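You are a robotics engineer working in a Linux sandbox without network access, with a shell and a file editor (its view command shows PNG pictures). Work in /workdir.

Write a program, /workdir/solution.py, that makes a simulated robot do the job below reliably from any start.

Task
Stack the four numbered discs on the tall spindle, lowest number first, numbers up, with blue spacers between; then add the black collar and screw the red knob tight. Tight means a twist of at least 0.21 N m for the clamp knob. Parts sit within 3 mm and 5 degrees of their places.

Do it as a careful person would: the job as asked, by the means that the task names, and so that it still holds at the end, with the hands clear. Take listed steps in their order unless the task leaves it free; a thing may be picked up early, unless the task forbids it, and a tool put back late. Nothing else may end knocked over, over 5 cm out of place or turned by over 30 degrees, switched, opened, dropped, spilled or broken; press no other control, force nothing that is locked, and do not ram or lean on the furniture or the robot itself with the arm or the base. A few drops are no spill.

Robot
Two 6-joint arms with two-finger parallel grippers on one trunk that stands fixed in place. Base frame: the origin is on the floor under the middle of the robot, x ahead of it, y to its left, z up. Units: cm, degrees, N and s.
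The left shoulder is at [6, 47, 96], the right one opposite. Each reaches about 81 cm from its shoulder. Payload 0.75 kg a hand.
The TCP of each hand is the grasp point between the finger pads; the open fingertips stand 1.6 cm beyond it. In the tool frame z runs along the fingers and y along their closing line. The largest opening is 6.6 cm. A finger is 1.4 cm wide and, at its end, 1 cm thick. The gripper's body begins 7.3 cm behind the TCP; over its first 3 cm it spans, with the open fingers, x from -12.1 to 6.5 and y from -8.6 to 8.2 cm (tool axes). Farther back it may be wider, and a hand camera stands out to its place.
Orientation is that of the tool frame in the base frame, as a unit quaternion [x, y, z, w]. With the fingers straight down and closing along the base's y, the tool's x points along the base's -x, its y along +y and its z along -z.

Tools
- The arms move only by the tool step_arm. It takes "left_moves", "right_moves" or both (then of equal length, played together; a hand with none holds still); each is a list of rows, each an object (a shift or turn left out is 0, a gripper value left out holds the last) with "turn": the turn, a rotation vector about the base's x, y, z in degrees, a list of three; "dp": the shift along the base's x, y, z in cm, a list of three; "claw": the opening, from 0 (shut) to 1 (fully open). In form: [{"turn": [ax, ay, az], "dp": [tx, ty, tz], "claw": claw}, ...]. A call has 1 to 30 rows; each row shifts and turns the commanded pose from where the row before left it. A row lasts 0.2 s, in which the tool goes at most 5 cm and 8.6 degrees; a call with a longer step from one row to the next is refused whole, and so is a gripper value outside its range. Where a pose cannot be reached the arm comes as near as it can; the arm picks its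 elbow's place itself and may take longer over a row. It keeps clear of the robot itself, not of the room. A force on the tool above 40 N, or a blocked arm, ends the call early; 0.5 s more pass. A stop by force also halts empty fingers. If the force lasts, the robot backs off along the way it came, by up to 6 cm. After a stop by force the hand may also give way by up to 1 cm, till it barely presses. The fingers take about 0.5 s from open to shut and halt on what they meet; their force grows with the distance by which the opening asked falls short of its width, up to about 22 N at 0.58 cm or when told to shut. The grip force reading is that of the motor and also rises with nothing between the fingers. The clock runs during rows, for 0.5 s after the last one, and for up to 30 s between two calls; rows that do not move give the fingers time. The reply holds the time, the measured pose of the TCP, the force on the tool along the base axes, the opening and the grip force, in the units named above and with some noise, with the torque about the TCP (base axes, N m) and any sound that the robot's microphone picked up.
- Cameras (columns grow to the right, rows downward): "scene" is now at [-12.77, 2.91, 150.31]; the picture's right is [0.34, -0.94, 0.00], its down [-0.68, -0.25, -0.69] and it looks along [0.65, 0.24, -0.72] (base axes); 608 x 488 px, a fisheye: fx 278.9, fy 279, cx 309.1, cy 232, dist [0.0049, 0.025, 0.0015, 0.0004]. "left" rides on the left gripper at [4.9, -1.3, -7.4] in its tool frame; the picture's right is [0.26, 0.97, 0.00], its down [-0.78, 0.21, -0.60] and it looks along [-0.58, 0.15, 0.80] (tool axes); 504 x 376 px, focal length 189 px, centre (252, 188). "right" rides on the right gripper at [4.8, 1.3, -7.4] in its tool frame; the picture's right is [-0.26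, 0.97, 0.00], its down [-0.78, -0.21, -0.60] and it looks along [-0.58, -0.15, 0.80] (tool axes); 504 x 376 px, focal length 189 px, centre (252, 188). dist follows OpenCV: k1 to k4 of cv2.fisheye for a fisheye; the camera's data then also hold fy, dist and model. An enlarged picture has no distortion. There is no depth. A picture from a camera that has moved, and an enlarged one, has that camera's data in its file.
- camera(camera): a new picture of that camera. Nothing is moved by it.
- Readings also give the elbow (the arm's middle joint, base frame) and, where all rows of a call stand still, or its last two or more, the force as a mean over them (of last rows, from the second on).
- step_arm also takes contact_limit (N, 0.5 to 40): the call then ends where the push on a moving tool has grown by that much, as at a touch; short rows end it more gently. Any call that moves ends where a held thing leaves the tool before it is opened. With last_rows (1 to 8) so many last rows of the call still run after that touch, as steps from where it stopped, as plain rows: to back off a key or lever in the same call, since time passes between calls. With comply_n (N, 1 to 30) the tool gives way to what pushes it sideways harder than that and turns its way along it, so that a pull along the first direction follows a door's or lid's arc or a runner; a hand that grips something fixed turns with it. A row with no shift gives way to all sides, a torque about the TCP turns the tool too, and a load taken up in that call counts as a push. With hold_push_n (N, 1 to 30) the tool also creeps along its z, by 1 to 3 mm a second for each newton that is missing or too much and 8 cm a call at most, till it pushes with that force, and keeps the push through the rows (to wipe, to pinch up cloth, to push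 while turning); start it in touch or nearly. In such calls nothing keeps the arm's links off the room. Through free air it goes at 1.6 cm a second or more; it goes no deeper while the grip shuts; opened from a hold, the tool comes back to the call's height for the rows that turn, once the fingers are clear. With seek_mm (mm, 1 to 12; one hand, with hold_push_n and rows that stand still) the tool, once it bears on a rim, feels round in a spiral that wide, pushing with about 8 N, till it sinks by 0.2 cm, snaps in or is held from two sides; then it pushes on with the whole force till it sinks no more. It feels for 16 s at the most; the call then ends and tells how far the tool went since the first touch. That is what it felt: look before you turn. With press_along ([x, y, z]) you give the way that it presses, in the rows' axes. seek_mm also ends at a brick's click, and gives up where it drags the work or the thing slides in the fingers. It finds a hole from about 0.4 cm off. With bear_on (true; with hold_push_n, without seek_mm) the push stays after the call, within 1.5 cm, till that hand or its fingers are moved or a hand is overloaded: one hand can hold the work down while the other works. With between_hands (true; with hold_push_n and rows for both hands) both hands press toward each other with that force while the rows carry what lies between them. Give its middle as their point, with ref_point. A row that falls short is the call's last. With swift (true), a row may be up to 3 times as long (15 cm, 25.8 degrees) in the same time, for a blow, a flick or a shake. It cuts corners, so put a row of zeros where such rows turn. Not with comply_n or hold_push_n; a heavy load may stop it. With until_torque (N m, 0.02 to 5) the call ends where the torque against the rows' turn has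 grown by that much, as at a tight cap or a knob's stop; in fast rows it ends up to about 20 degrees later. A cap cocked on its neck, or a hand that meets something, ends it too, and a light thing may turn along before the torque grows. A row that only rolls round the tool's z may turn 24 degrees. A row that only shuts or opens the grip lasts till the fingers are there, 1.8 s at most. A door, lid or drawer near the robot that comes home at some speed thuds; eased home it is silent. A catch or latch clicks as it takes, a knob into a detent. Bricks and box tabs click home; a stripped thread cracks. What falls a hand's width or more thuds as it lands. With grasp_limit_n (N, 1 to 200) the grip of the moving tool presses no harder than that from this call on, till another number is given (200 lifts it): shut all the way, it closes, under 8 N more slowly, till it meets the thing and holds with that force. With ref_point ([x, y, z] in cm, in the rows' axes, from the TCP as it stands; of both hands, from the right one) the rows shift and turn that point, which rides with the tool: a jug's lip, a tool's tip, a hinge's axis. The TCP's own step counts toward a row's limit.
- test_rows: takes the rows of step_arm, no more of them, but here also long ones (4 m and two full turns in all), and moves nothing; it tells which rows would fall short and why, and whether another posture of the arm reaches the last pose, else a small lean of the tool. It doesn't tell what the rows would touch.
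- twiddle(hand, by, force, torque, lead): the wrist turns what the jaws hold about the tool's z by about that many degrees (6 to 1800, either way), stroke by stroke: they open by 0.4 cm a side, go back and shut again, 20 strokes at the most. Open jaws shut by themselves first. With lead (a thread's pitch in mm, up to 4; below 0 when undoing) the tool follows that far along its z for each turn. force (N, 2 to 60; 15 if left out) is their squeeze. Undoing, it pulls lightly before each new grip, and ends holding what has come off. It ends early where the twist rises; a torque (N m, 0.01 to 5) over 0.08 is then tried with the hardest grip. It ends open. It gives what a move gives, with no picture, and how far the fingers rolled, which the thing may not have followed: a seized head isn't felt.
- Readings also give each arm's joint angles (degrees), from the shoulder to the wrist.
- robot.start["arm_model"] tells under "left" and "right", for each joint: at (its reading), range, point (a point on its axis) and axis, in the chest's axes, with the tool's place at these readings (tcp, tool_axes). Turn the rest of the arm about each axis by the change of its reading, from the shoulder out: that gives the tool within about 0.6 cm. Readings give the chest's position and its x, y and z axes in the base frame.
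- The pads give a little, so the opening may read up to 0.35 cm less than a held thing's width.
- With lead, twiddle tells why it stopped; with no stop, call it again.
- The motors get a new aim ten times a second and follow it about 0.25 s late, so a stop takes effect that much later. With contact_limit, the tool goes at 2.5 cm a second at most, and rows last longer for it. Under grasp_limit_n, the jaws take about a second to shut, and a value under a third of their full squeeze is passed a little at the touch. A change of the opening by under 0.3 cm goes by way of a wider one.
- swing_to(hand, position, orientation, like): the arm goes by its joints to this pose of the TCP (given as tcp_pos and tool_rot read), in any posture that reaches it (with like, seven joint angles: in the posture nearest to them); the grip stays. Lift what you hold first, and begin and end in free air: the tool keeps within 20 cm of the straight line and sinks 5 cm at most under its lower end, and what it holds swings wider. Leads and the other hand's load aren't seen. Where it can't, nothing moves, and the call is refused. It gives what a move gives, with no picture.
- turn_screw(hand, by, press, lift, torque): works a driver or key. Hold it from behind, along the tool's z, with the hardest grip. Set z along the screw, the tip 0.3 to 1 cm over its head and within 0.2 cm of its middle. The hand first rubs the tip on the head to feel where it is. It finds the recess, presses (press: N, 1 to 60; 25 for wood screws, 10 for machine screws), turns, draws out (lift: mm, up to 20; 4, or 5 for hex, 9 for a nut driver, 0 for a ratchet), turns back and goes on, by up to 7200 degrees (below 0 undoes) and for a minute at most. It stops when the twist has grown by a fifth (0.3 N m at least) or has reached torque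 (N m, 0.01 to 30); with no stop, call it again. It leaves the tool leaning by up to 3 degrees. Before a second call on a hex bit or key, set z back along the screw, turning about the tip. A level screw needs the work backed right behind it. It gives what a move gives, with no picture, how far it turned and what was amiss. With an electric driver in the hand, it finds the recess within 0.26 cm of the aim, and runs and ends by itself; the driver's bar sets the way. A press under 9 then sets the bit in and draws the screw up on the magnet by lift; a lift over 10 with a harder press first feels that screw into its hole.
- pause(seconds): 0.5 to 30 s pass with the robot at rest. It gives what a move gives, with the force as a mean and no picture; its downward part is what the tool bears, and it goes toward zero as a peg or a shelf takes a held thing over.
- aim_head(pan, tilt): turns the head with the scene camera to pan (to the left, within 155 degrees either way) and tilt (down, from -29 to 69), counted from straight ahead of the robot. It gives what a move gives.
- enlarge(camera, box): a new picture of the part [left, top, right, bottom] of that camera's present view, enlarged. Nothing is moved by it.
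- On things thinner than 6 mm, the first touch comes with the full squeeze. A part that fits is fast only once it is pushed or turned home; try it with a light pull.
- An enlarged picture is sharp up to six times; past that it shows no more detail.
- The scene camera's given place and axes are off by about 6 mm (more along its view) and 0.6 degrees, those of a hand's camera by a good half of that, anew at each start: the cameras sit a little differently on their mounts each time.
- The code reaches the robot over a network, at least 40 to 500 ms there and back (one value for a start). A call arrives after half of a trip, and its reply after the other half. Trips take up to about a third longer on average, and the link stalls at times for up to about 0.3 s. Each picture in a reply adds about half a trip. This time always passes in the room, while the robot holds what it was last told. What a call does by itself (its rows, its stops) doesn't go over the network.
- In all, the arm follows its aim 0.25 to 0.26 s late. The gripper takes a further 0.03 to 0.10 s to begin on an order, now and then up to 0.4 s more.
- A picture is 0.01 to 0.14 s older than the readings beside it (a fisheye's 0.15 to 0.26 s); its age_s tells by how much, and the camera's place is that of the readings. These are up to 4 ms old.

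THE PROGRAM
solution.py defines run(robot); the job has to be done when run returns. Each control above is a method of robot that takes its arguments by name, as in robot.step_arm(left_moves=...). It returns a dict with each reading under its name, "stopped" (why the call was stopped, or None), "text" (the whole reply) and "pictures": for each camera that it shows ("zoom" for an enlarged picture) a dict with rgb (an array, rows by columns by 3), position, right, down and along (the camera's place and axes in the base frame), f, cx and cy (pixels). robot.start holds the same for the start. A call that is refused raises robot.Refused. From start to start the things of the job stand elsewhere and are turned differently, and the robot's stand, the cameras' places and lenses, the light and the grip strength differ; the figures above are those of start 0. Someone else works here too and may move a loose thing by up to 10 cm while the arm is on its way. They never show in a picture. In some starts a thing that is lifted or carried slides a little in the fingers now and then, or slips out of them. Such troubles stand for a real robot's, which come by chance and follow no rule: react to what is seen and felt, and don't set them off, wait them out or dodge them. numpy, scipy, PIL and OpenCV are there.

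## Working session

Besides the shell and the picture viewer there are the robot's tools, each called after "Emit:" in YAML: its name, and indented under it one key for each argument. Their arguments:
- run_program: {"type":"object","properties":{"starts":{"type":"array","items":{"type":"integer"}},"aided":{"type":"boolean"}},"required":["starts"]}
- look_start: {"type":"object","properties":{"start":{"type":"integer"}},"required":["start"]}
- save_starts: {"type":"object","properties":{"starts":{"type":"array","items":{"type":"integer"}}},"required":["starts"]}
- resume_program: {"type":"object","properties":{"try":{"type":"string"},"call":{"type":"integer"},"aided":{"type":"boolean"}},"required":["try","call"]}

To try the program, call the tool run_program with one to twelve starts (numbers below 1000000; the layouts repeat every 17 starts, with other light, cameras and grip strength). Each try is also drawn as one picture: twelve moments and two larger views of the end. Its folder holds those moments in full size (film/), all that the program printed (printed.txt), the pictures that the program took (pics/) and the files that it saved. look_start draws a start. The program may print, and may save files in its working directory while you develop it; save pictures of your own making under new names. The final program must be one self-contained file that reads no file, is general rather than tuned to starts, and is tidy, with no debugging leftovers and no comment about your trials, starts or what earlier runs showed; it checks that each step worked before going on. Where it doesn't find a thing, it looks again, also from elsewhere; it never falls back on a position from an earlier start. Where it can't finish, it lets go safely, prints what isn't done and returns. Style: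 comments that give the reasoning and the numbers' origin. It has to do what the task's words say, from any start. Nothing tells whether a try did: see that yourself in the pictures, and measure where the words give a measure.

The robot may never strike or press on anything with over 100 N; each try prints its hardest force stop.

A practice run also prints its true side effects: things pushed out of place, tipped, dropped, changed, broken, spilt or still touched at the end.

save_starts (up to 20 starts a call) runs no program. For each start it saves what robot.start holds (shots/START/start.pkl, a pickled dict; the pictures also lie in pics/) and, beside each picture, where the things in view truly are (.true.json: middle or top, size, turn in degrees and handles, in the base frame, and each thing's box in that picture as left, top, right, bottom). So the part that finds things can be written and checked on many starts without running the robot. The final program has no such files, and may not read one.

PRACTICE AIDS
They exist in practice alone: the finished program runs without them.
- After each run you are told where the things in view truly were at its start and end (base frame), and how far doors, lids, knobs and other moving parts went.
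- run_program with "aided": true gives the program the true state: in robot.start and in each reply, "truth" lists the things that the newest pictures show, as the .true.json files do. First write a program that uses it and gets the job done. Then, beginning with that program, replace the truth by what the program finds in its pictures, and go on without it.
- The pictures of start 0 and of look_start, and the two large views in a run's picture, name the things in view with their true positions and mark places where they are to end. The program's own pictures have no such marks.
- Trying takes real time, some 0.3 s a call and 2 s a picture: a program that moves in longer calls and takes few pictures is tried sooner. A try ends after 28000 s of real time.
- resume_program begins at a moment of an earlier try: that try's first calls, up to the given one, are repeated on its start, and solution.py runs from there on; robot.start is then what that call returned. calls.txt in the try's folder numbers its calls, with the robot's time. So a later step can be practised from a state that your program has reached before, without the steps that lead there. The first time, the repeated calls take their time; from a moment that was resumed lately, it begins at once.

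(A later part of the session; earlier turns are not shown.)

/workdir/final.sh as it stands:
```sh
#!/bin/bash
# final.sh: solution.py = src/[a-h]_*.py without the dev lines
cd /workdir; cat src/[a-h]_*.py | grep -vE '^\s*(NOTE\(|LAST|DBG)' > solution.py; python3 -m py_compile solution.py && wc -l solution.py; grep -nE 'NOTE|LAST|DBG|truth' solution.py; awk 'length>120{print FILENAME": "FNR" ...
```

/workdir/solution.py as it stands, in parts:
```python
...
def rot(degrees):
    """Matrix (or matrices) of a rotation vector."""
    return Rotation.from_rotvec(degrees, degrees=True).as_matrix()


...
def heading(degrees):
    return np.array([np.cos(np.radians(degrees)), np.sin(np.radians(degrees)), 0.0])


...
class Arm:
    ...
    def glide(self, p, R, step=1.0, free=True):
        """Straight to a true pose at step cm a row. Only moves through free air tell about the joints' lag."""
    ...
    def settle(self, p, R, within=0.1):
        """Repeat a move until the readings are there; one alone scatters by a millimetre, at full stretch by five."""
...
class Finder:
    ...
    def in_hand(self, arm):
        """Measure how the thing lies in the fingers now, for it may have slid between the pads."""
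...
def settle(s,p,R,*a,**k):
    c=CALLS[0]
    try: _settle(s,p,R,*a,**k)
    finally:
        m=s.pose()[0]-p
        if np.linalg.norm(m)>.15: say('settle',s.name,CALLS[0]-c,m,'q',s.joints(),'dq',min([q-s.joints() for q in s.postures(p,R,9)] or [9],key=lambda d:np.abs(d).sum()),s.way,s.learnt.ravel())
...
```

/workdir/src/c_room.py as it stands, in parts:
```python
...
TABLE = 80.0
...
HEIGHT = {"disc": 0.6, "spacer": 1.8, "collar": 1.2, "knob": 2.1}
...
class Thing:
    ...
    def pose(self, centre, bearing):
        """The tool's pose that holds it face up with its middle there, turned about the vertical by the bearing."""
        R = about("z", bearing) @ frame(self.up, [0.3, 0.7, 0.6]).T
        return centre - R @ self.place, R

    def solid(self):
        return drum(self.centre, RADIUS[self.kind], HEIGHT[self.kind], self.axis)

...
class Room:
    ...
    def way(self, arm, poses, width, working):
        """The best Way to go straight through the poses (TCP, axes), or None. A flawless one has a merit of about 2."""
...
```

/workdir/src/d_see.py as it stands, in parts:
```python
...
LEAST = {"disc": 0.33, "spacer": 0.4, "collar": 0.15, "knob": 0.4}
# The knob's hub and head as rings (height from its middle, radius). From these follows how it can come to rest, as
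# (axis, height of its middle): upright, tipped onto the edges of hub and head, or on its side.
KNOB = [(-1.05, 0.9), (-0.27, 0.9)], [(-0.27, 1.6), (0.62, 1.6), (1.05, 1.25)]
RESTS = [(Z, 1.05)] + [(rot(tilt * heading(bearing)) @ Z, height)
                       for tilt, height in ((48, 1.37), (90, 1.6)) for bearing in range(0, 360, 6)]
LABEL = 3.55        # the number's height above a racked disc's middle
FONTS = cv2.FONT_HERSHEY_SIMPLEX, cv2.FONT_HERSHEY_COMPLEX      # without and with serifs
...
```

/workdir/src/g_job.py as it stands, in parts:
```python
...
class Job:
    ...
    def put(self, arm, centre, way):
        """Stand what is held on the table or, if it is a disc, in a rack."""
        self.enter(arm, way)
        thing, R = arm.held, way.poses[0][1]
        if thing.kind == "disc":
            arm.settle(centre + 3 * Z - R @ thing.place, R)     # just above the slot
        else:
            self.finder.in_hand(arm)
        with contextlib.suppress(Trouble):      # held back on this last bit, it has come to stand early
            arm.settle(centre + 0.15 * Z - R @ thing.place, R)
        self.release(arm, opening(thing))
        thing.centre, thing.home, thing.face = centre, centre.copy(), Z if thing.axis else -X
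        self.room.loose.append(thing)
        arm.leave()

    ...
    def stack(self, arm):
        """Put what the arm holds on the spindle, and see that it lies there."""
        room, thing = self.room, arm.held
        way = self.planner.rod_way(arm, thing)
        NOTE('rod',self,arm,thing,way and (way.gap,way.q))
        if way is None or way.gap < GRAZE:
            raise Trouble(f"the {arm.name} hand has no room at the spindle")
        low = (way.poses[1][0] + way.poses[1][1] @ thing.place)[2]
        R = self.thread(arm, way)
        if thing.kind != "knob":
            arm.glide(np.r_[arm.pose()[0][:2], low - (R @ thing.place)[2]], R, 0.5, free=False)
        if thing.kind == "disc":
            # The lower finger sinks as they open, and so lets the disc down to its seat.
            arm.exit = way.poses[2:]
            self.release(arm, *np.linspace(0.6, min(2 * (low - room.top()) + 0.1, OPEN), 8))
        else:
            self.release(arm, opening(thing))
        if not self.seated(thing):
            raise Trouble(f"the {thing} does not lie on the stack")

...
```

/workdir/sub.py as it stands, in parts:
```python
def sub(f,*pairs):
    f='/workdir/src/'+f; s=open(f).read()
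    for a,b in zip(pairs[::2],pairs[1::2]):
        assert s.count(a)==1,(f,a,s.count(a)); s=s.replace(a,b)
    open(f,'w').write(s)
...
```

```bash
cd /workdir && for d in runs/034_*; do echo $d; grep -E "TIPPED|SEEN|RIGHTED|TROUBLE|attitude|STOPPED|Error|Trouble|line " $d/log.txt | cut -c1-190; done
```

```text
runs/034_start127
100/68 TIPPED [0.   0.74 0.67] [ 31.25 -47.5   81.37] ([30.3, -48.4, 81.3], {'tilt': 47})
106/74 attitude right knob [0.   0.74 0.67] [ 31.19 -47.38  81.37] [0.08 0.04] [0.09 0.02] [0.07 0.11 0.16]
109/75 SEEN [0.   0.74 0.67] [ 31.19 -47.38  81.37]
134/94 RIGHTED True ([37.4, -45.6, 81.0], {'tilt': 0})
140/100 attitude right knob [0. 0. 1.] [ 38.31 -44.7   81.05] [0.5 0.5] [0.02 0.02] [0.51 0.56 0.57]
165/117 TIPPED [0.74 0.08 0.67] [ 41.75 -50.5   81.37] ([41.0, -51.2, 81.4], {'tilt': 49})
172/123 attitude right knob [0.73 0.15 0.67] [ 41.92 -50.3   81.37] [0.24 0.06] [0.16 0.03] [0.09 0.21 0.35]
174/124 SEEN [0.73 0.15 0.67] [ 41.92 -50.3   81.37]
198/140 RIGHTED True ([37.3, -45.5, 81.0], {'tilt': 0})
206/146 attitude right knob [0. 0. 1.] [ 38.27 -44.52  81.05] [0.5 0.5] [0.02 0.02] [0.52 0.56 0.57]
236/164 TIPPED [0.71 0.23 0.67] [ 52.25 -47.5   81.37] ([51.5, -48.3, 81.4], {'tilt': 49})
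244/170 attitude right knob [0.71 0.23 0.67] [ 52.47 -47.4   81.37] [0.28 0.09] [0.17 0.03] [0.12 0.25 0.39]
246/171 SEEN [0.71 0.23 0.67] [ 52.47 -47.4   81.37]
272/189 RIGHTED True ([37.2, -45.5, 81.0], {'tilt': 0})
279/195 attitude right knob [0. 0. 1.] [ 38.12 -44.58  81.05] [0.5 0.5] [0.02 0.02] [0.52 0.55 0.56]
306/202 attitude right knob [0. 0. 1.] [ 38.14 -44.6   81.05] [0.5 0.5] [0.02 0.02] [0.51 0.55 0.56]
331/220 TIPPED [ 0.15 -0.73  0.67] [ 41.75 -41.5   81.37] ([40.9, -42.5, 81.4], {'tilt': 49})
338/226 attitude right knob [ 0.15 -0.73  0.67] [ 41.81 -41.62  81.37] [0.3  0.09] [0.12 0.03] [0.12 0.23 0.42]
340/227 SEEN [ 0.15 -0.73  0.67] [ 41.81 -41.62  81.37]
368/246 RIGHTED True ([37.5, -45.2, 81.0], {'tilt': 0})
374/252 attitude right knob [0. 0. 1.] [ 38.42 -44.25  81.05] [0.5 0.5] [0.02 0.02] [0.51 0.56 0.57]
400/273 TIPPED [-0.23  0.71  0.67] [ 52.25 -23.5   81.37] ([51.3, -24.2, 81.4], {'tilt': 49})
407/279 attitude right knob [-0.15  0.73  0.67] [ 52.26 -23.26  81.37] [0.12 0.03] [0.11 0.04] [0.07 0.12 0.19]
410/280 SEEN [-0.15  0.73  0.67] [ 52.26 -23.26  81.37]
437/300 RIGHTED True ([37.5, -45.2, 81.0], {'tilt': 0})
443/306 attitude right knob [0. 0. 1.] [ 38.45 -44.28  81.05] [0.5 0.5] [0.01 0.01] [0.51 0.56 0.57]
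469/326 TIPPED [0.73 0.15 0.67] [ 38.25 -44.5   81.37] ([37.6, -45.6, 81.4], {'tilt': 49})
475/332 attitude right knob [0.73 0.15 0.67] [ 38.54 -44.67  81.37] [0.22 0.05] [0.18 0.04] [0.08 0.22 0.32]
477/333 SEEN [0.73 0.15 0.67] [ 38.54 -44.67  81.37]
504/352 RIGHTED True ([37.3, -45.5, 81.0], {'tilt': 0})
runs/034_start131
108/70 TIPPED [ 0.15 -0.73  0.67] [ 32.5  -42.    81.37] ([32.4, -41.6, 81.4], {'tilt': 49})
115/76 attitude right knob [ 0.15 -0.73  0.67] [ 32.56 -42.2   81.37] [0.26 0.08] [0.12 0.03] [0.11 0.23 0.39]
117/77 SEEN [ 0.15 -0.73  0.67] [ 32.56 -42.2   81.37]
146/98 RIGHTED True ([32.4, -50.5, 81.0], {'tilt': 0})
177/120 TIPPED [ 0.74 -0.    0.67] [ 46.5  -30.    81.37] ([46.4, -29.7, 81.4], {'tilt': 49})
185/126 attitude right knob [ 0.74 -0.08  0.67] [ 46.59 -30.18  81.37] [0.27 0.05] [0.16 0.02] [0.07 0.24 0.39]
188/127 SEEN [ 0.74 -0.08  0.67] [ 46.59 -30.18  81.37]
220/148 RIGHTED True ([32.4, -50.5, 81.0], {'tilt': 0})
253/172 TIPPED [ 0.6  -0.44  0.67] [ 36.   -54.    81.37] ([35.9, -53.6, 81.4], {'tilt': 49})
261/178 attitude right knob [ 0.6  -0.44  0.67] [ 36.03 -54.11  81.37] [0.25 0.05] [0.16 0.02] [0.07 0.25 0.4 ]
263/179 SEEN [ 0.6  -0.44  0.67] [ 36.03 -54.11  81.37]
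291/198 RIGHTED True ([32.3, -50.5, 81.0], {'tilt': 0})
319/208 attitude right knob [0. 0. 1.] [ 32.47 -51.06  81.05] [0.07 0.07] [0.02 0.02] [0.08 0.12 0.16]
348/230 TIPPED [ 0.37 -0.64  0.67] [ 29.   -51.    81.37] ([28.9, -50.5, 81.4], {'tilt': 49})
355/236 attitude right knob [ 0.44 -0.6   0.67] [ 29.09 -51.05  81.37] [0.25 0.05] [0.16 0.04] [0.08 0.25 0.39]
357/237 SEEN [ 0.44 -0.6   0.67] [ 29.09 -51.05  81.37]
380/255 STOPPED step_arm stopped in row 1 (right hand): the force on the tool passed its limit at 40 N (the reading ([-0.28, -0.2, 0.06], [-5.3, 1.5, 6.5])
388/260 RIGHTED True ([32.1, -50.4, 81.0], {'tilt': 0})
418/285 TIPPED [-0.3  -0.68  0.67] [ 36.   -48.    81.37] ([35.6, -47.5, 81.3], {'tilt': 52})
425/291 attitude right knob [-0.44 -0.6   0.67] [ 35.81 -48.1   81.37] [0.2  0.12] [0.08 0.03] [0.16 0.2  0.27]
427/292 SEEN [-0.44 -0.6   0.67] [ 35.81 -48.1   81.37]
454/312 RIGHTED True ([32.2, -50.2, 81.0], {'tilt': 0})
489/339 TIPPED [0.55 0.5  0.67] [ 39.5  -33.    81.37] ([39.8, -32.4, 81.3], {'tilt': 59})
496/345 attitude right knob [0.64 0.37 0.67] [ 40.   -32.91  81.37] [0.27 0.13] [0.23 0.09] [0.23 0.27 0.38]
498/346 SEEN [0.64 0.37 0.67] [ 40.   -32.91  81.37]
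530/368 RIGHTED True ([33.1, -50.2, 81.0], {'tilt': 0})
runs/034_start132
101/69 TIPPED [-0.37  0.64  0.67] [ 55.   -26.    81.37] ([54.2, -25.3, 81.4], {'tilt': 49})
108/75 attitude right knob [-0.44  0.6   0.67] [ 54.9  -25.81  81.37] [0.1  0.08] [0.08 0.05] [0.12 0.14 0.19]
111/76 SEEN [-0.44  0.6   0.67] [ 54.9  -25.81  81.37]
135/95 RIGHTED True ([47.4, -40.5, 81.0], {'tilt': 0})
165/116 TIPPED [0.68 0.3  0.67] [ 58.5  -29.    81.37] ([57.8, -28.5, 81.4], {'tilt': 49})
172/122 attitude right knob [0.68 0.3  0.67] [ 58.47 -29.06  81.37] [0.29 0.08] [0.17 0.03] [0.11 0.24 0.41]
175/123 SEEN [0.68 0.3  0.67] [ 58.47 -29.06  81.37]
204/142 RIGHTED True ([47.4, -40.6, 81.0], {'tilt': 0})
236/166 TIPPED [-0.55  0.5   0.67] [ 41.   -38.    81.37] ([40.4, -38.1, 81.0], {'tilt': 29})
243/172 attitude right knob [-0.68  0.3   0.67] [ 40.89 -38.71  81.37] [0.08 0.05] [0.03 0.03] [0.08 0.09 0.14]
246/173 SEEN [-0.68  0.3   0.67] [ 40.89 -38.71  81.37]
273/194 RIGHTED True ([47.8, -39.9, 81.0], {'tilt': 0})
325/221 TIPPED [-0.23 -0.71  0.67] [ 62.   -29.    81.37] ([61.3, -28.4, 81.4], {'tilt': 49})
332/227 attitude right knob [-0.15 -0.73  0.67] [ 62.03 -29.    81.37] [0.18 0.05] [0.08 0.04] [0.09 0.16 0.26]
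335/228 SEEN [-0.15 -0.73  0.67] [ 62.03 -29.    81.37]
363/252 RIGHTED True ([47.3, -40.4, 81.0], {'tilt': 0})
392/277 TIPPED [ 0.   -0.74  0.67] [ 44.5  -41.    81.37] ([43.8, -40.5, 81.4], {'tilt': 49})
398/283 attitude right knob [ 0.   -0.74  0.67] [ 44.5  -41.12  81.37] [0.22 0.07] [0.1  0.04] [0.11 0.21 0.34]
400/284 SEEN [ 0.   -0.74  0.67] [ 44.5  -41.12  81.37]
424/303 RIGHTED True ([47.2, -40.5, 81.0], {'tilt': 0})
451/325 TIPPED [-0.15 -0.73  0.67] [ 51.5  -29.    81.37] ([50.2, -28.3, 81.3], {'tilt': 43})
457/331 attitude right knob [-0.37 -0.64  0.67] [ 50.82 -28.84  81.37] [0.11 0.05] [0.04 0.04] [0.09 0.12 0.18]
460/332 SEEN [-0.37 -0.64  0.67] [ 50.82 -28.84  81.37]
481/349 RIGHTED True ([47.4, -40.5, 81.0], {'tilt': 0})
```

```bash
cd /workdir && grep -B14 -A4 "STOPPED" runs/034_start131/log.txt | cut -c1-230; sed -n '248,258p' runs/034_start131/calls.txt | tr '\n' '|'; grep -h -B1 in_hand runs/034_*/log.txt | grep -v '^--' | paste - - | awk '{$1=""; print}' | sed 's/measure knob//; s/\] \[[^v]*vs/] vs/' | cut -c1-160 | awk 'NR%2==0' | head -20
```

```text
338/223 in_hand True [0.09 0.   0.56] [ 0.04 -0.   -1.  ] 3.07
348/230 TIPPED [ 0.37 -0.64  0.67] [ 29.   -51.    81.37] ([28.9, -50.5, 81.4], {'tilt': 49})
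348/233 survey spacer[ 26.96 -43.96] spacer[ 28.79 -36.21] spacer[ 28.8  -29.98] collar[ 45.22 -36.99] knob[ 29.16 -50.95]
355/236 attitude right knob [ 0.44 -0.6   0.67] [ 29.09 -51.05  81.37] [0.25 0.05] [0.16 0.04] [0.08 0.25 0.39]
357/237 SEEN [ 0.44 -0.6   0.67] [ 29.09 -51.05  81.37]
357/237 shift right knob [ 32.5  -51.    81.05]
357/237 plan right knob 0 2.155 4.819 [ -30.29   25.19  108.11   19.71   92.49 -149.51]
362/240   measure knob [ 0.98 42.    4.  ] [ 28.84 -50.66  81.35] vs guess [-0.23  0.41 -0.02] err [-0.06 -0.16 -0.05]
365/242   measure knob [ 0.93 42.    4.  ] [ 28.77 -50.32  81.31] vs guess [-0.05  0.37 -0.04] err [-0.13  0.18 -0.09]
369/246 settle right 3 [ 0.15 -0.07  0.1 ] q [ -26.63   26.56  119.8    22.94   79.   -152.01] dq [ 0.14  0.22  0.1  -0.18  0.03  0.35] [ 1.  1.  1. -1.  1.  1.] [ 0.06 -0.33  0.07  0.08 -0.19  0.22  0.15  0.43  0.34  0.05 -0.06  
369/247   measure knob [ 0.59 33.    5.  ] [ 28.95 -50.86  81.38] vs guess [ 0.2  -0.53  0.08] err [ 0.05 -0.36 -0.02]
371/248 closed right knob 3.07 [0.36 0.   0.34]
375/251   measure knob [ 1. 51.  1.] [ 32.37 -50.97  88.2 ] vs guess [ 0.03 -0.05  0.14] err [ 0.17 -0.57  0.2 ]
375/251 in_hand True [0.42 0.02 0.2 ] [-0. -0. -1.] 3.07
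380/255 STOPPED step_arm stopped in row 1 (right hand): the force on the tool passed its limit at 40 N (the reading ([-0.28, -0.2, 0.06], [-5.3, 1.5, 6.5])
381/256 settle right 5 [-0.18  0.1   0.3 ] q [  -8.11    4.09  138.71    2.5    37.83 -149.75] dq [-0.07  0.67 -0.03 -0.18 -0.98 -1.24] [0. 0. 0. 0. 0. 0.] [ 0.06 -0.33 -0.05 -0.04 -0.95 -0.05  0.15  1.    0.25  0.05 -0.06  0.01]
388/260 RIGHTED True ([32.1, -50.4, 81.0], {'tilt': 0})
388/263 survey spacer[ 26.96 -43.96] spacer[ 28.79 -36.21] spacer[ 28.8  -29.98] collar[ 45.22 -36.99] knob[ 32.49 -50.88]
388/264 plan right knob 0 2.035 4.239 [ -8.33  -6.53 132.8    1.99  54.04  -0.81]
248 370.9 s step_arm|249 373.2 s step_arm|250 375.0 s swing_to|251 375.1 s enlarge|252 377.5 s step_arm|253 378.4 s step_arm|254 379.2 s step_arm|255 380.3 s step_arm|256 381.2 s swing_to|257 382.9 s step_arm|258 385.0 s step_arm|  [ 1. 58. 1.] vs guess [0.04 0.03 0.05] err [ 0.84 0.99 -0. ] 124/87 in_hand True [-0.03 -0.01 0.74] [ 0.01 0. -1. ] 3.06
  [ 0.99 43. 1. ] vs guess [-0.05 -0.06 0.02] err [ 0.93 0.96 -0. ] 190/135 in_hand True [-0.05 -0.02 0.77] [ 0.5 -0. -0.86] 3.08
  [ 0.97 42. 2. ] vs guess [-0.01 0.06 -0.03] err [ 0.86 0.99 -0.1 ] 262/182 in_hand True [-0.12 -0.04 0.81] [ 0.51 -0. -0.86] 3.01
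  [ 0.94 49. 1. ] vs guess [-0.07 -0.04 -0.22] err [ 0.81 0.97 -0.1 ] 358/239 in_hand True [-0.02 -0.04 1.09] [ 0.5 -0. -0.86] 3.04
  [ 0.91 44. 1. ] vs guess [-0.01 -0.04 0.25] err [ 0.84 0.9 -0.06] 427/293 in_hand True [ 0.07 -0.04 0.78] [ 0.27 0. -0.96] 3.1
  [ 0.95 42. 1. ] vs guess [-0.01 -0.04 0.04] err [0.89 0.9 0.08] 496/347 in_hand True [ 0.1 -0.04 0.76] [ 0.24 0. -0.97] 3.1
  [ 1. 51. 1.] vs guess [ 0.04 -0.07 0.09] err [ 0.16 -0.53 0.11] 135/91 in_hand True [-0.01 0.03 0.71] [ 0.01 -0. -1. ] 3.07
  [ 0.98 42. 1. ] vs guess [ 0.01 -0.01 -0.05] err [ 0.05 -0.47 -0. ] 209/141 in_hand True [-0.04 -0.01 1. ] [ 0.51 -0. -0.86] 3.09
  [ 0.99 49. 1. ] vs guess [ 0.06 -0.09 0.05] err [ 0.13 -0.56 0.06] 280/191 in_hand True [0.01 0.06 0.67] [ 0.03 0. -1. ] 3.05
  [ 1. 51. 1.] vs guess [ 0.03 -0.05 0.14] err [ 0.17 -0.57 0.2 ] 375/251 in_hand True [0.42 0.02 0.2 ] [-0. -0. -1.] 3.07
  [ 1. 43. 1.] vs guess [ 0.08 -0.14 0.34] err [ 0.16 -0.59 0.15] 443/304 in_hand True [0.22 0.01 0.3 ] [-0.03 -0. -1. ] 3.07
  [ 0.94 41. 1. ] vs guess [-0.1 -0.08 -0.04] err [-0.1 -0.54 -0.02] 520/362 in_hand True [-0.15 0.04 1. ] [-0.27 -0. -0.96] 3.06
  [ 0.96 45. 1. ] vs guess [-0.02 0.12 0.26] err [ 0.62 -0.49 0.2 ] 126/89 in_hand True [0.15 0.05 0.7 ] [ 0.48 -0. -0.87] 3.05
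  [ 0.56 31. 5. ] vs guess [0.16 0.02 0.05] err [ 0.67 -0.48 0.15] 194/137 in_hand True [ 0.01 -0.14 1.04] [-0.7 0. -0.71] 3.05
  [ 0.72 30. 5. ] vs guess [-0.05 -0.14 -0.85] err [ 0.49 -0.88 -0.6 ] 263/187 in_hand True [-0.15 -0.04 1.8 ] [-0.01 0. -1. ] 3.16
  [ 0.89 52. 1. ] vs guess [0.05 0.02 0.06] err [ 0.62 -0.49 -0.01] 354/245 in_hand True [ 0.33 -0.05 0.38] [ 0.04 0. -1. ] 3.07
  [ 0.85 47. 1. ] vs guess [ 0.15 -0.05 0.17] err [ 0.65 -0.48 0.05] 415/297 in_hand True [ 0.3 -0.11 0.49] [ 0.03 -0. -1. ] 3.03
  [ 0.91 47. 1. ] vs guess [ 0.08 -0.03 0.09] err [ 0.64 -0.55 0.01] 474/344 in_hand True [ 0.13 -0.07 0.94] [ 0.23 -0. -0.97] 3.08
```

```bash
cd /workdir && cat > e.py <<'EOF'
from sub import *
sub('d_see.py','''# The knob's hub and head as rings (height from its middle, radius). From these follows how it can come to rest, as
# (axis, height of its middle): upright, tipped onto the edges of hub and head, or on its side.
''','''# The knob's hub and head as rings (height from its middle, radius). From these follows how it can rest, as (axis,
# height of its middle): upright, or tipped any way onto the edges of hub and head.
''','''RESTS = [(Z, 1.05)] + [(rot(tilt * heading(bearing)) @ Z, height)
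                       for tilt, height in ((48, 1.37), (90, 1.6)) for bearing in range(0, 360, 6)]
''','''RESTS = [(Z, 1.05)] + [(rot(48 * heading(bearing)) @ Z, 1.37) for bearing in range(0, 360, 6)]
''')
sub('c_room.py','''    def solid(self):
''','''    def reach_down(self, R):
        """How far it reaches below the TCP when held face up; or the fingertips do, if it sits deep between them."""
        return max(HEIGHT[self.kind] / 2 - (R @ self.place)[2], 0.5 * abs(R[2, 0]) - 1.6 * R[2, 2])

    def solid(self):
''')
sub('g_job.py','''            arm.settle(centre + 3 * Z - R @ thing.place, R)     # just above the slot
        else:
            self.finder.in_hand(arm)
''','''            goal = centre - R @ thing.place
            arm.settle(goal + 3 * Z, R)     # just above the slot
        else:
            self.finder.in_hand(arm)
            goal = np.r_[(centre - R @ thing.place)[:2], TABLE + thing.reach_down(R)]
''','''            arm.settle(centre + 0.15 * Z - R @ thing.place, R)
''','''            arm.settle(goal + 0.15 * Z, R)
''','''        low = (way.poses[1][0] + way.poses[1][1] @ thing.place)[2]
''','''        low = (way.poses[1][0] + way.poses[1][1] @ thing.place)[2]      # its middle when it is let go
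''','''            arm.glide(np.r_[arm.pose()[0][:2], low - (R @ thing.place)[2]], R, 0.5, free=False)
''','''            arm.glide(np.r_[arm.pose()[0][:2], low - HEIGHT[thing.kind] / 2 + thing.reach_down(R)], R, 0.5, free=False)
''')
EOF
python3 e.py; ./final.sh && cp solution.py final_v2.py
```

```text
1736 solution.py
```

Emit:
run_program:
  starts: [142,143,144,145,146,147,148,149,150,151,152,153]

```text
start 142: the program ran to its end; ended at 948 s after 587 calls; force stops 0; side effects: none; picture: runs/035_start142/film.png
truly, at the start (base frame, cm): numbered disc middle [51.8, 3.3, 85.8], turned -90.0 degrees; spacer middle [38.5, -19.5, 80.9], turned -90.0 degrees; numbered disc middle [39.8, 16.8, 85.8], turned -90.0 degrees; spacer middle [38.5, -25.7, 80.9], turned -90.0 degrees; numbered disc middle [39.8, 3.3, 85.8], turned -90.0 degrees; spacer middle [37.4, -38.3, 80.9], turned -126.0 degrees; numbered disc middle [51.8, 16.8, 85.8], turned -90.0 degrees; clamp knob middle [56.1, -37.6, 81.0], turned -119.0 degrees
truly, at the end (base frame, cm): numbered disc middle [42.8, -10.5, 85.8], turned -94.0 degrees; numbered disc middle [42.8, -10.5, 88.2], turned -48.0 degrees; spacer middle [42.8, -10.5, 89.4], turned -81.0 degrees; numbered disc middle [42.8, -10.6, 90.6], turned -118.0 degrees; spacer middle [42.8, -10.5, 91.8], turned -97.0 degrees; numbered disc middle [42.8, -10.5, 93.0], turned -60.0 degrees; clamp collar middle [42.8, -10.6, 93.9], turned 14.0 degrees; clamp knob middle [42.8, -10.5, 95.5], turned -132.0 degrees
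truly, parts that move: enter key slides from 0 (shut) to 1 (open) mm: -0 at the start, -0 to -0 on the way, -0 at the end; green button slides from 0 (shut) to 4 (open) mm: -0 at the start, -0 to -0 on the way, -0 at the end; red button slides from 0 (shut) to 4 (open) mm: -0 at the start, -0 to -0 on the way, -0 at the end
the knob is no longer where it was seen; trying again
the knob had been tipped over; trying again
the knob had been tipped over; trying again
The discs are stacked and the knob is tight.

start 143: the program ran to its end; ended at 545 s after 349 calls; force stops 0; side effects: none; picture: runs/035_start143/film.png
truly, at the start (base frame, cm): numbered disc middle [41.8, -1.7, 85.8], turned -90.0 degrees; spacer middle [28.5, -24.5, 80.9], turned -90.0 degrees; numbered disc middle [29.8, 11.8, 85.8], turned -90.0 degrees; spacer middle [26.9, -29.2, 80.9], turned -95.0 degrees; numbered disc middle [29.8, -1.7, 85.8], turned -90.0 degrees; spacer middle [27.1, -38.5, 80.9], turned -12.0 degrees; numbered disc middle [41.8, 11.8, 85.8], turned -90.0 degrees; clamp collar middle [34.2, 5.1, 80.6], turned 22.0 degrees; clamp knob middle [40.4, -19.1, 81.0], turned -17.0 degrees
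truly, at the end (base frame, cm): numbered disc middle [32.7, -15.5, 85.8], turned -122.0 degrees; spacer middle [32.8, -15.5, 91.8], turned -50.0 degrees; numbered disc middle [32.8, -15.6, 88.2], turned -115.0 degrees; spacer middle [32.8, -15.5, 87.0], turned -65.0 degrees; numbered disc middle [32.8, -15.6, 90.6], turned -138.0 degrees; spacer middle [32.8, -15.5, 89.4], turned 18.0 degrees; numbered disc middle [37.7, 11.4, 82.1], turned -74.0 degrees; clamp collar middle [34.1, 4.9, 80.6], turned 22.0 degrees; clamp knob middle [40.4, -19.1, 81.0], turned -17.0 degrees
the disc 24 has slid nearly out of the fingers; trying again
the disc 24 is neither in its rack nor on the spindle; trying again
the disc 24 is neither in its rack nor on the spindle; trying again
the disc 24 is neither in its rack nor on the spindle; trying again
the disc 24 is neither in its rack nor on the spindle; trying again
Stopping, as the disc 24 is neither in its rack nor on the spindle. Not done: put a disc on, put a collar on, put a knob on, screw the knob tight.

start 144: the program ran to its end; ended at 828 s after 506 calls; force stops 0; side effects: none; picture: runs/035_start144/film.png
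truly, at the start (base frame, cm): numbered disc middle [46.8, -1.7, 85.8], turned -90.0 degrees; spacer middle [33.5, -24.5, 80.9], turned -90.0 degrees; numbered disc middle [34.8, 11.8, 85.8], turned -90.0 degrees; spacer middle [33.6, -32.7, 80.9], turned -90.0 degrees; numbered disc middle [34.8, -1.7, 85.8], turned -90.0 degrees; spacer middle [45.5, -47.2, 80.9], turned -132.0 degrees; numbered disc middle [46.8, 11.8, 85.8], turned -90.0 degrees; clamp collar middle [57.6, -7.4, 80.6], turned 163.0 degrees; clamp knob middle [56.5, -17.7, 81.0], turned 176.0 degrees
truly, at the end (base frame, cm): numbered disc middle [37.8, -15.6, 85.8], turned -107.0 degrees; numbered disc middle [37.9, -15.5, 88.2], turned -38.0 degrees; numbered disc middle [37.8, -15.5, 90.6], turned -130.0 degrees; numbered disc middle [37.8, -15.5, 93.0], turned -79.0 degrees; clamp collar middle [37.8, -15.5, 93.9], turned 162.0 degrees; clamp knob middle [37.8, -15.5, 95.5], turned -158.0 degrees
truly, parts that move: enter key slides from 0 (shut) to 1 (open) mm: -0 at the start, -0 to -0 on the way, -0 at the end; laptop lid turns from 0 (shut) to 130 (open) degrees: 106 at the start, 106 to 106 on the way, 106 at the end
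the knob is no longer where it was seen; trying again
The discs are stacked and the knob is tight.

start 145: the program ran to its end; ended at 903 s after 519 calls; force stops 0; side effects: none; picture: runs/035_start145/film.png
truly, at the start (base frame, cm): numbered disc middle [46.8, -1.7, 85.8], turned -90.0 degrees; spacer middle [35.3, -25.9, 80.9], turned -115.0 degrees; numbered disc middle [34.8, 11.8, 85.8], turned -90.0 degrees; spacer middle [35.8, -31.7, 80.9], turned -98.0 degrees; numbered disc middle [34.8, -1.7, 85.8], turned -90.0 degrees; spacer middle [33.6, -43.3, 80.9], turned -118.0 degrees; numbered disc middle [46.8, 11.8, 85.8], turned -90.0 degrees; clamp collar middle [51.0, -19.6, 80.6], turned 173.0 degrees; clamp knob middle [48.3, -11.7, 81.0], turned 18.0 degrees
truly, at the end (base frame, cm): numbered disc middle [37.8, -15.6, 85.8], turned -109.0 degrees; spacer middle [37.8, -15.5, 87.0], turned -95.0 degrees; numbered disc middle [37.8, -15.5, 88.2], turned -39.0 degrees; spacer middle [37.8, -15.5, 89.4], turned -79.0 degrees; numbered disc middle [37.8, -15.5, 90.6], turned -129.0 degrees; spacer middle [37.8, -15.5, 91.8], turned -82.0 degrees; numbered disc middle [37.8, -15.5, 93.0], turned -81.0 degrees; clamp collar middle [37.7, -15.5, 93.9], turned -178.0 degrees; clamp knob middle [37.8, -15.5, 95.5], turned 145.0 degrees
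truly, parts that move: enter key slides from 0 (shut) to 1 (open) mm: -0 at the start, -0 to -0 on the way, -0 at the end
the knob had been tipped over; trying again
The discs are stacked and the knob is tight.

start 146: the program ran to its end; ended at 953 s after 552 calls; force stops 0; side effects: none; picture: runs/035_start146/film.png
truly, at the start (base frame, cm): numbered disc middle [46.8, 8.3, 85.8], turned -90.0 degrees; spacer middle [33.5, -14.5, 80.9], turned -90.0 degrees; numbered disc middle [34.8, 21.8, 85.8], turned -90.0 degrees; spacer middle [36.0, -22.5, 80.9], turned 60.0 degrees; numbered disc middle [34.8, 8.3, 85.8], turned -90.0 degrees; spacer middle [44.7, -35.4, 80.9], turned 133.0 degrees; numbered disc middle [46.8, 21.8, 85.8], turned -90.0 degrees; clamp collar middle [43.3, -14.5, 80.6], turned 94.0 degrees; clamp knob middle [41.0, 5.1, 81.0], turned -23.0 degrees
truly, at the end (base frame, cm): numbered disc middle [37.8, -5.5, 85.8], turned -89.0 degrees; spacer middle [37.8, -5.5, 87.0], turned -110.0 degrees; numbered disc middle [37.8, -5.6, 88.2], turned -58.0 degrees; spacer middle [37.8, -5.5, 89.4], turned -10.0 degrees; numbered disc middle [37.8, -5.6, 90.6], turned -155.0 degrees; spacer middle [37.8, -5.5, 91.8], turned -116.0 degrees; numbered disc middle [37.8, -5.6, 93.0], turned -50.0 degrees; clamp collar middle [37.9, -5.5, 93.9], turned 83.0 degrees; clamp knob middle [37.8, -5.5, 95.5], turned 101.0 degrees
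truly, parts that move: enter key slides from 0 (shut) to 1 (open) mm: -0 at the start, -0 to -0 on the way, -0 at the end
the spacer is no longer where it was seen; trying again
The discs are stacked and the knob is tight.

start 147: the program ran to its end; ended at 916 s after 525 calls; force stops 0; side effects: none; picture: runs/035_start147/film.png
truly, at the start (base frame, cm): numbered disc middle [41.8, -6.7, 85.8], turned -90.0 degrees; spacer middle [28.5, -29.5, 80.9], turned -90.0 degrees; numbered disc middle [29.8, 6.8, 85.8], turned -90.0 degrees; spacer middle [28.5, -35.7, 80.9], turned -90.0 degrees; numbered disc middle [29.8, -6.7, 85.8], turned -90.0 degrees; spacer middle [27.1, -46.8, 80.9], turned -175.0 degrees; numbered disc middle [41.8, 6.8, 85.8], turned -90.0 degrees; clamp collar middle [41.6, -41.4, 80.6], turned 54.0 degrees; clamp knob middle [25.0, -20.8, 81.0], turned 73.0 degrees
truly, at the end (base frame, cm): numbered disc middle [32.9, -20.5, 85.8], turned -135.0 degrees; numbered disc middle [32.9, -20.5, 88.2], turned -118.0 degrees; spacer middle [32.8, -20.5, 89.4], turned -71.0 degrees; numbered disc middle [32.8, -20.5, 90.6], turned -139.0 degrees; spacer middle [32.8, -20.5, 91.8], turned -123.0 degrees; numbered disc middle [32.8, -20.6, 93.0], turned -99.0 degrees; clamp collar middle [32.8, -20.5, 93.9], turned 83.0 degrees; clamp knob middle [32.8, -20.5, 95.5], turned 54.0 degrees
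truly, parts that move: enter key slides from 0 (shut) to 1 (open) mm: -0 at the start, -0 to -0 on the way, -0 at the end
the spacer is no longer where it was seen; trying again
The discs are stacked and the knob is tight.

start 148: the program ran to its end; ended at 994 s after 557 calls; force stops 0; side effects: none; picture: runs/035_start148/film.png
truly, at the start (base frame, cm): numbered disc middle [41.8, -6.7, 85.8], turned -90.0 degrees; spacer middle [28.5, -29.5, 80.9], turned -90.0 degrees; numbered disc middle [29.8, 6.8, 85.8], turned -90.0 degrees; spacer middle [28.5, -35.7, 80.9], turned -90.0 degrees; numbered disc middle [29.8, -6.7, 85.8], turned -90.0 degrees; spacer middle [26.7, -43.5, 80.9], turned -91.0 degrees; numbered disc middle [41.8, 6.8, 85.8], turned -90.0 degrees; clamp collar middle [44.9, -36.5, 80.6], turned -24.0 degrees; clamp knob middle [36.5, -46.0, 81.0], turned -125.0 degrees
truly, at the end (base frame, cm): numbered disc middle [32.8, -20.5, 85.8], turned -164.0 degrees; numbered disc middle [32.8, -20.6, 88.2], turned -148.0 degrees; spacer middle [32.8, -20.5, 89.4], turned -70.0 degrees; numbered disc middle [32.8, -20.5, 90.6], turned -169.0 degrees; spacer middle [32.8, -20.5, 91.8], turned -51.0 degrees; numbered disc middle [32.8, -20.5, 93.0], turned -104.0 degrees; clamp collar middle [32.8, -20.5, 93.9], turned 4.0 degrees; clamp knob middle [32.8, -20.5, 95.5], turned -134.0 degrees
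truly, parts that move: enter key slides from 0 (shut) to 1 (open) mm: -0 at the start, -0 to -0 on the way, -0 at the end
the collar is no longer where it was seen; trying again
the knob is no longer where it was seen; trying again
the knob is no longer where it was seen; trying again
the knob had been tipped over; trying again
the knob had been tipped over; trying again
The discs are stacked and the knob is tight.

start 149: the program ran to its end; ended at 985 s after 594 calls; force stops 0; side effects: none; picture: runs/035_start149/film.png
truly, at the start (base frame, cm): numbered disc middle [56.8, 3.3, 85.8], turned -90.0 degrees; spacer middle [43.5, -19.5, 80.9], turned -90.0 degrees; numbered disc middle [44.8, 16.8, 85.8], turned -90.0 degrees; spacer middle [43.5, -25.7, 80.9], turned -90.0 degrees; numbered disc middle [44.8, 3.3, 85.8], turned -90.0 degrees; spacer middle [45.4, -33.8, 80.9], turned 146.0 degrees; numbered disc middle [56.8, 16.8, 85.8], turned -90.0 degrees; clamp collar middle [53.7, -19.1, 80.6], turned -74.0 degrees; clamp knob middle [52.6, -35.6, 81.0], turned -35.0 degrees
truly, at the end (base frame, cm): numbered disc middle [47.8, -10.6, 85.8], turned -90.0 degrees; spacer middle [47.8, -10.5, 87.0], turned -110.0 degrees; numbered disc middle [47.8, -10.6, 88.2], turned -57.0 degrees; spacer middle [47.8, -10.5, 89.4], turned -151.0 degrees; numbered disc middle [47.8, -10.6, 90.6], turned -91.0 degrees; spacer middle [47.8, -10.5, 91.8], turned 35.0 degrees; numbered disc middle [47.8, -10.5, 93.0], turned -105.0 degrees; clamp collar middle [47.8, -10.5, 93.9], turned -86.0 degrees; clamp knob middle [47.8, -10.5, 95.5], turned 59.0 degrees
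truly, parts that move: enter key slides from 0 (shut) to 1 (open) mm: -0 at the start, -0 to -0 on the way, -0 at the end
something holds the right hand back; trying again
The discs are stacked and the knob is tight.

start 150: the program ran to its end; ended at 1209 s after 630 calls; force stops 0; side effects: none; picture: runs/035_start150/film.png
truly, at the start (base frame, cm): numbered disc middle [41.8, 8.3, 85.8], turned -90.0 degrees; spacer middle [28.7, -15.6, 80.9], turned -92.0 degrees; numbered disc middle [29.8, 21.8, 85.8], turned -90.0 degrees; spacer middle [28.5, -20.7, 80.9], turned -90.0 degrees; numbered disc middle [29.8, 8.3, 85.8], turned -90.0 degrees; spacer middle [28.4, -34.1, 80.9], turned 133.0 degrees; numbered disc middle [41.8, 21.8, 85.8], turned -90.0 degrees; clamp collar middle [36.1, -30.7, 80.6], turned 117.0 degrees; clamp knob middle [40.7, -6.8, 81.0], turned 32.0 degrees
truly, at the end (base frame, cm): numbered disc middle [32.8, -5.5, 85.8], turned -89.0 degrees; numbered disc middle [32.8, -5.6, 88.2], turned -37.0 degrees; spacer middle [32.8, -5.5, 89.4], turned -81.0 degrees; numbered disc middle [32.8, -5.6, 90.6], turned -110.0 degrees; spacer middle [32.8, -5.5, 91.8], turned 162.0 degrees; numbered disc middle [32.8, -5.5, 93.0], turned -40.0 degrees; clamp collar middle [32.8, -5.5, 93.9], turned 149.0 degrees; clamp knob middle [32.8, -5.5, 95.5], turned -71.0 degrees
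truly, parts that move: green button slides from 0 (shut) to 4 (open) mm: -0 at the start, -0 to -0 on the way, -0 at the end; red button slides from 0 (shut) to 4 (open) mm: -0 at the start, -0 to -0 on the way, -0 at the end; enter key slides from 0 (shut) to 1 (open) mm: -0 at the start, -0 to -0 on the way, -0 at the end
the knob is no longer where it was seen; trying again
the knob is no longer where it was seen; trying again
the knob is no longer where it was seen; trying again
the knob is no longer where it was seen; trying again
the knob is no longer where it was seen; trying again
the knob had been tipped over; trying again
The discs are stacked and the knob is tight.

start 151: the program ran to its end; ended at 973 s after 571 calls; force stops 1, the hardest at 54 N; side effects: none; picture: runs/035_start151/film.png
truly, at the start (base frame, cm): numbered disc middle [46.8, 3.3, 85.8], turned -90.0 degrees; spacer middle [33.5, -19.5, 80.9], turned -90.0 degrees; numbered disc middle [34.8, 16.8, 85.8], turned -90.0 degrees; spacer middle [33.5, -25.7, 80.9], turned -90.0 degrees; numbered disc middle [34.8, 3.3, 85.8], turned -90.0 degrees; spacer middle [31.4, -41.4, 80.9], turned -88.0 degrees; numbered disc middle [46.8, 16.8, 85.8], turned -90.0 degrees; clamp collar middle [57.4, -9.3, 80.6], turned -77.0 degrees; clamp knob middle [43.0, 1.0, 81.0], turned 62.0 degrees
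truly, at the end (base frame, cm): numbered disc middle [37.9, -10.6, 85.8], turned -91.0 degrees; spacer middle [37.8, -10.6, 87.0], turned -110.0 degrees; numbered disc middle [37.8, -10.6, 88.2], turned -47.0 degrees; spacer middle [37.8, -10.5, 89.4], turned -82.0 degrees; numbered disc middle [37.8, -10.6, 90.6], turned -124.0 degrees; spacer middle [37.8, -10.5, 91.8], turned -49.0 degrees; numbered disc middle [37.8, -10.6, 93.0], turned -50.0 degrees; clamp collar middle [37.8, -10.5, 93.9], turned -69.0 degrees; clamp knob middle [37.8, -10.5, 95.5], turned -16.0 degrees
truly, parts that move: enter key slides from 0 (shut) to 1 (open) mm: -0 at the start, -0 to -0 on the way, -0 at the end; laptop lid turns from 0 (shut) to 130 (open) degrees: 106 at the start, 106 to 106 on the way, 106 at the end
the left arm stopped in row 3 (left hand): the force on the tool passed its limit at 54 N (the readings are from after the stop); the commanded pose is now the measured one; trying again
the knob had been tipped over; trying again
the knob had been tipped over; trying again
The discs are stacked and the knob is tight.

start 152: the program ran to its end; ended at 1023 s after 530 calls; force stops 0; side effects: none; picture: runs/035_start152/film.png
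truly, at the start (base frame, cm): numbered disc middle [46.8, -1.7, 85.8], turned -90.0 degrees; spacer middle [33.5, -24.5, 80.9], turned -90.0 degrees; numbered disc middle [34.8, 11.8, 85.8], turned -90.0 degrees; spacer middle [33.3, -35.0, 80.9], turned 96.0 degrees; numbered disc middle [34.8, -1.7, 85.8], turned -90.0 degrees; spacer middle [34.6, -46.8, 80.9], turned 105.0 degrees; numbered disc middle [46.8, 11.8, 85.8], turned -90.0 degrees; clamp collar middle [40.3, 1.3, 80.6], turned 135.0 degrees; clamp knob middle [43.6, -39.4, 81.0], turned 86.0 degrees
truly, at the end (base frame, cm): numbered disc middle [37.8, -15.6, 85.8], turned -102.0 degrees; numbered disc middle [37.8, -15.5, 88.2], turned -37.0 degrees; spacer middle [37.8, -15.5, 89.4], turned 123.0 degrees; numbered disc middle [37.8, -15.6, 90.6], turned -135.0 degrees; spacer middle [37.8, -15.5, 91.8], turned 142.0 degrees; numbered disc middle [37.8, -15.5, 93.0], turned -80.0 degrees; clamp collar middle [37.8, -15.5, 93.9], turned 123.0 degrees; clamp knob middle [37.8, -15.5, 95.5], turned 53.0 degrees
truly, parts that move: enter key slides from 0 (shut) to 1 (open) mm: -0 at the start, -0 to -0 on the way, -0 at the end
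The discs are stacked and the knob is tight.

start 153: the program ran to its end; ended at 1018 s after 626 calls; force stops 0; side effects: none; picture: runs/035_start153/film.png
truly, at the start (base frame, cm): numbered disc middle [51.8, 13.3, 85.8], turned -90.0 degrees; spacer middle [49.9, -6.2, 80.9], turned -114.0 degrees; numbered disc middle [39.8, 26.8, 85.8], turned -90.0 degrees; spacer middle [50.5, -12.6, 80.9], turned 120.0 degrees; numbered disc middle [39.8, 13.3, 85.8], turned -90.0 degrees; spacer middle [40.4, -24.7, 80.9], turned 47.0 degrees; numbered disc middle [51.8, 26.8, 85.8], turned -90.0 degrees; clamp knob middle [50.2, -23.0, 81.0], turned 146.0 degrees
truly, at the end (base frame, cm): numbered disc middle [42.8, -0.5, 85.8], turned -73.0 degrees; spacer middle [42.8, -0.6, 87.0], turned -125.0 degrees; numbered disc middle [42.8, -0.6, 88.2], turned -68.0 degrees; spacer middle [42.8, -0.5, 89.4], turned 100.0 degrees; numbered disc middle [42.8, -0.5, 90.6], turned -60.0 degrees; spacer middle [42.8, -0.5, 91.8], turned 21.0 degrees; numbered disc middle [42.8, -0.6, 93.0], turned -58.0 degrees; clamp collar middle [42.8, -0.5, 93.9], turned -94.0 degrees; clamp knob middle [42.8, -0.5, 95.5], turned 117.0 degrees
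truly, parts that move: enter key slides from 0 (shut) to 1 (open) mm: -0 at the start, -0 to -0 on the way, -0 at the end
the knob had been tipped over; trying again
the knob had been tipped over; trying again
The discs are stacked and the knob is tight.
```

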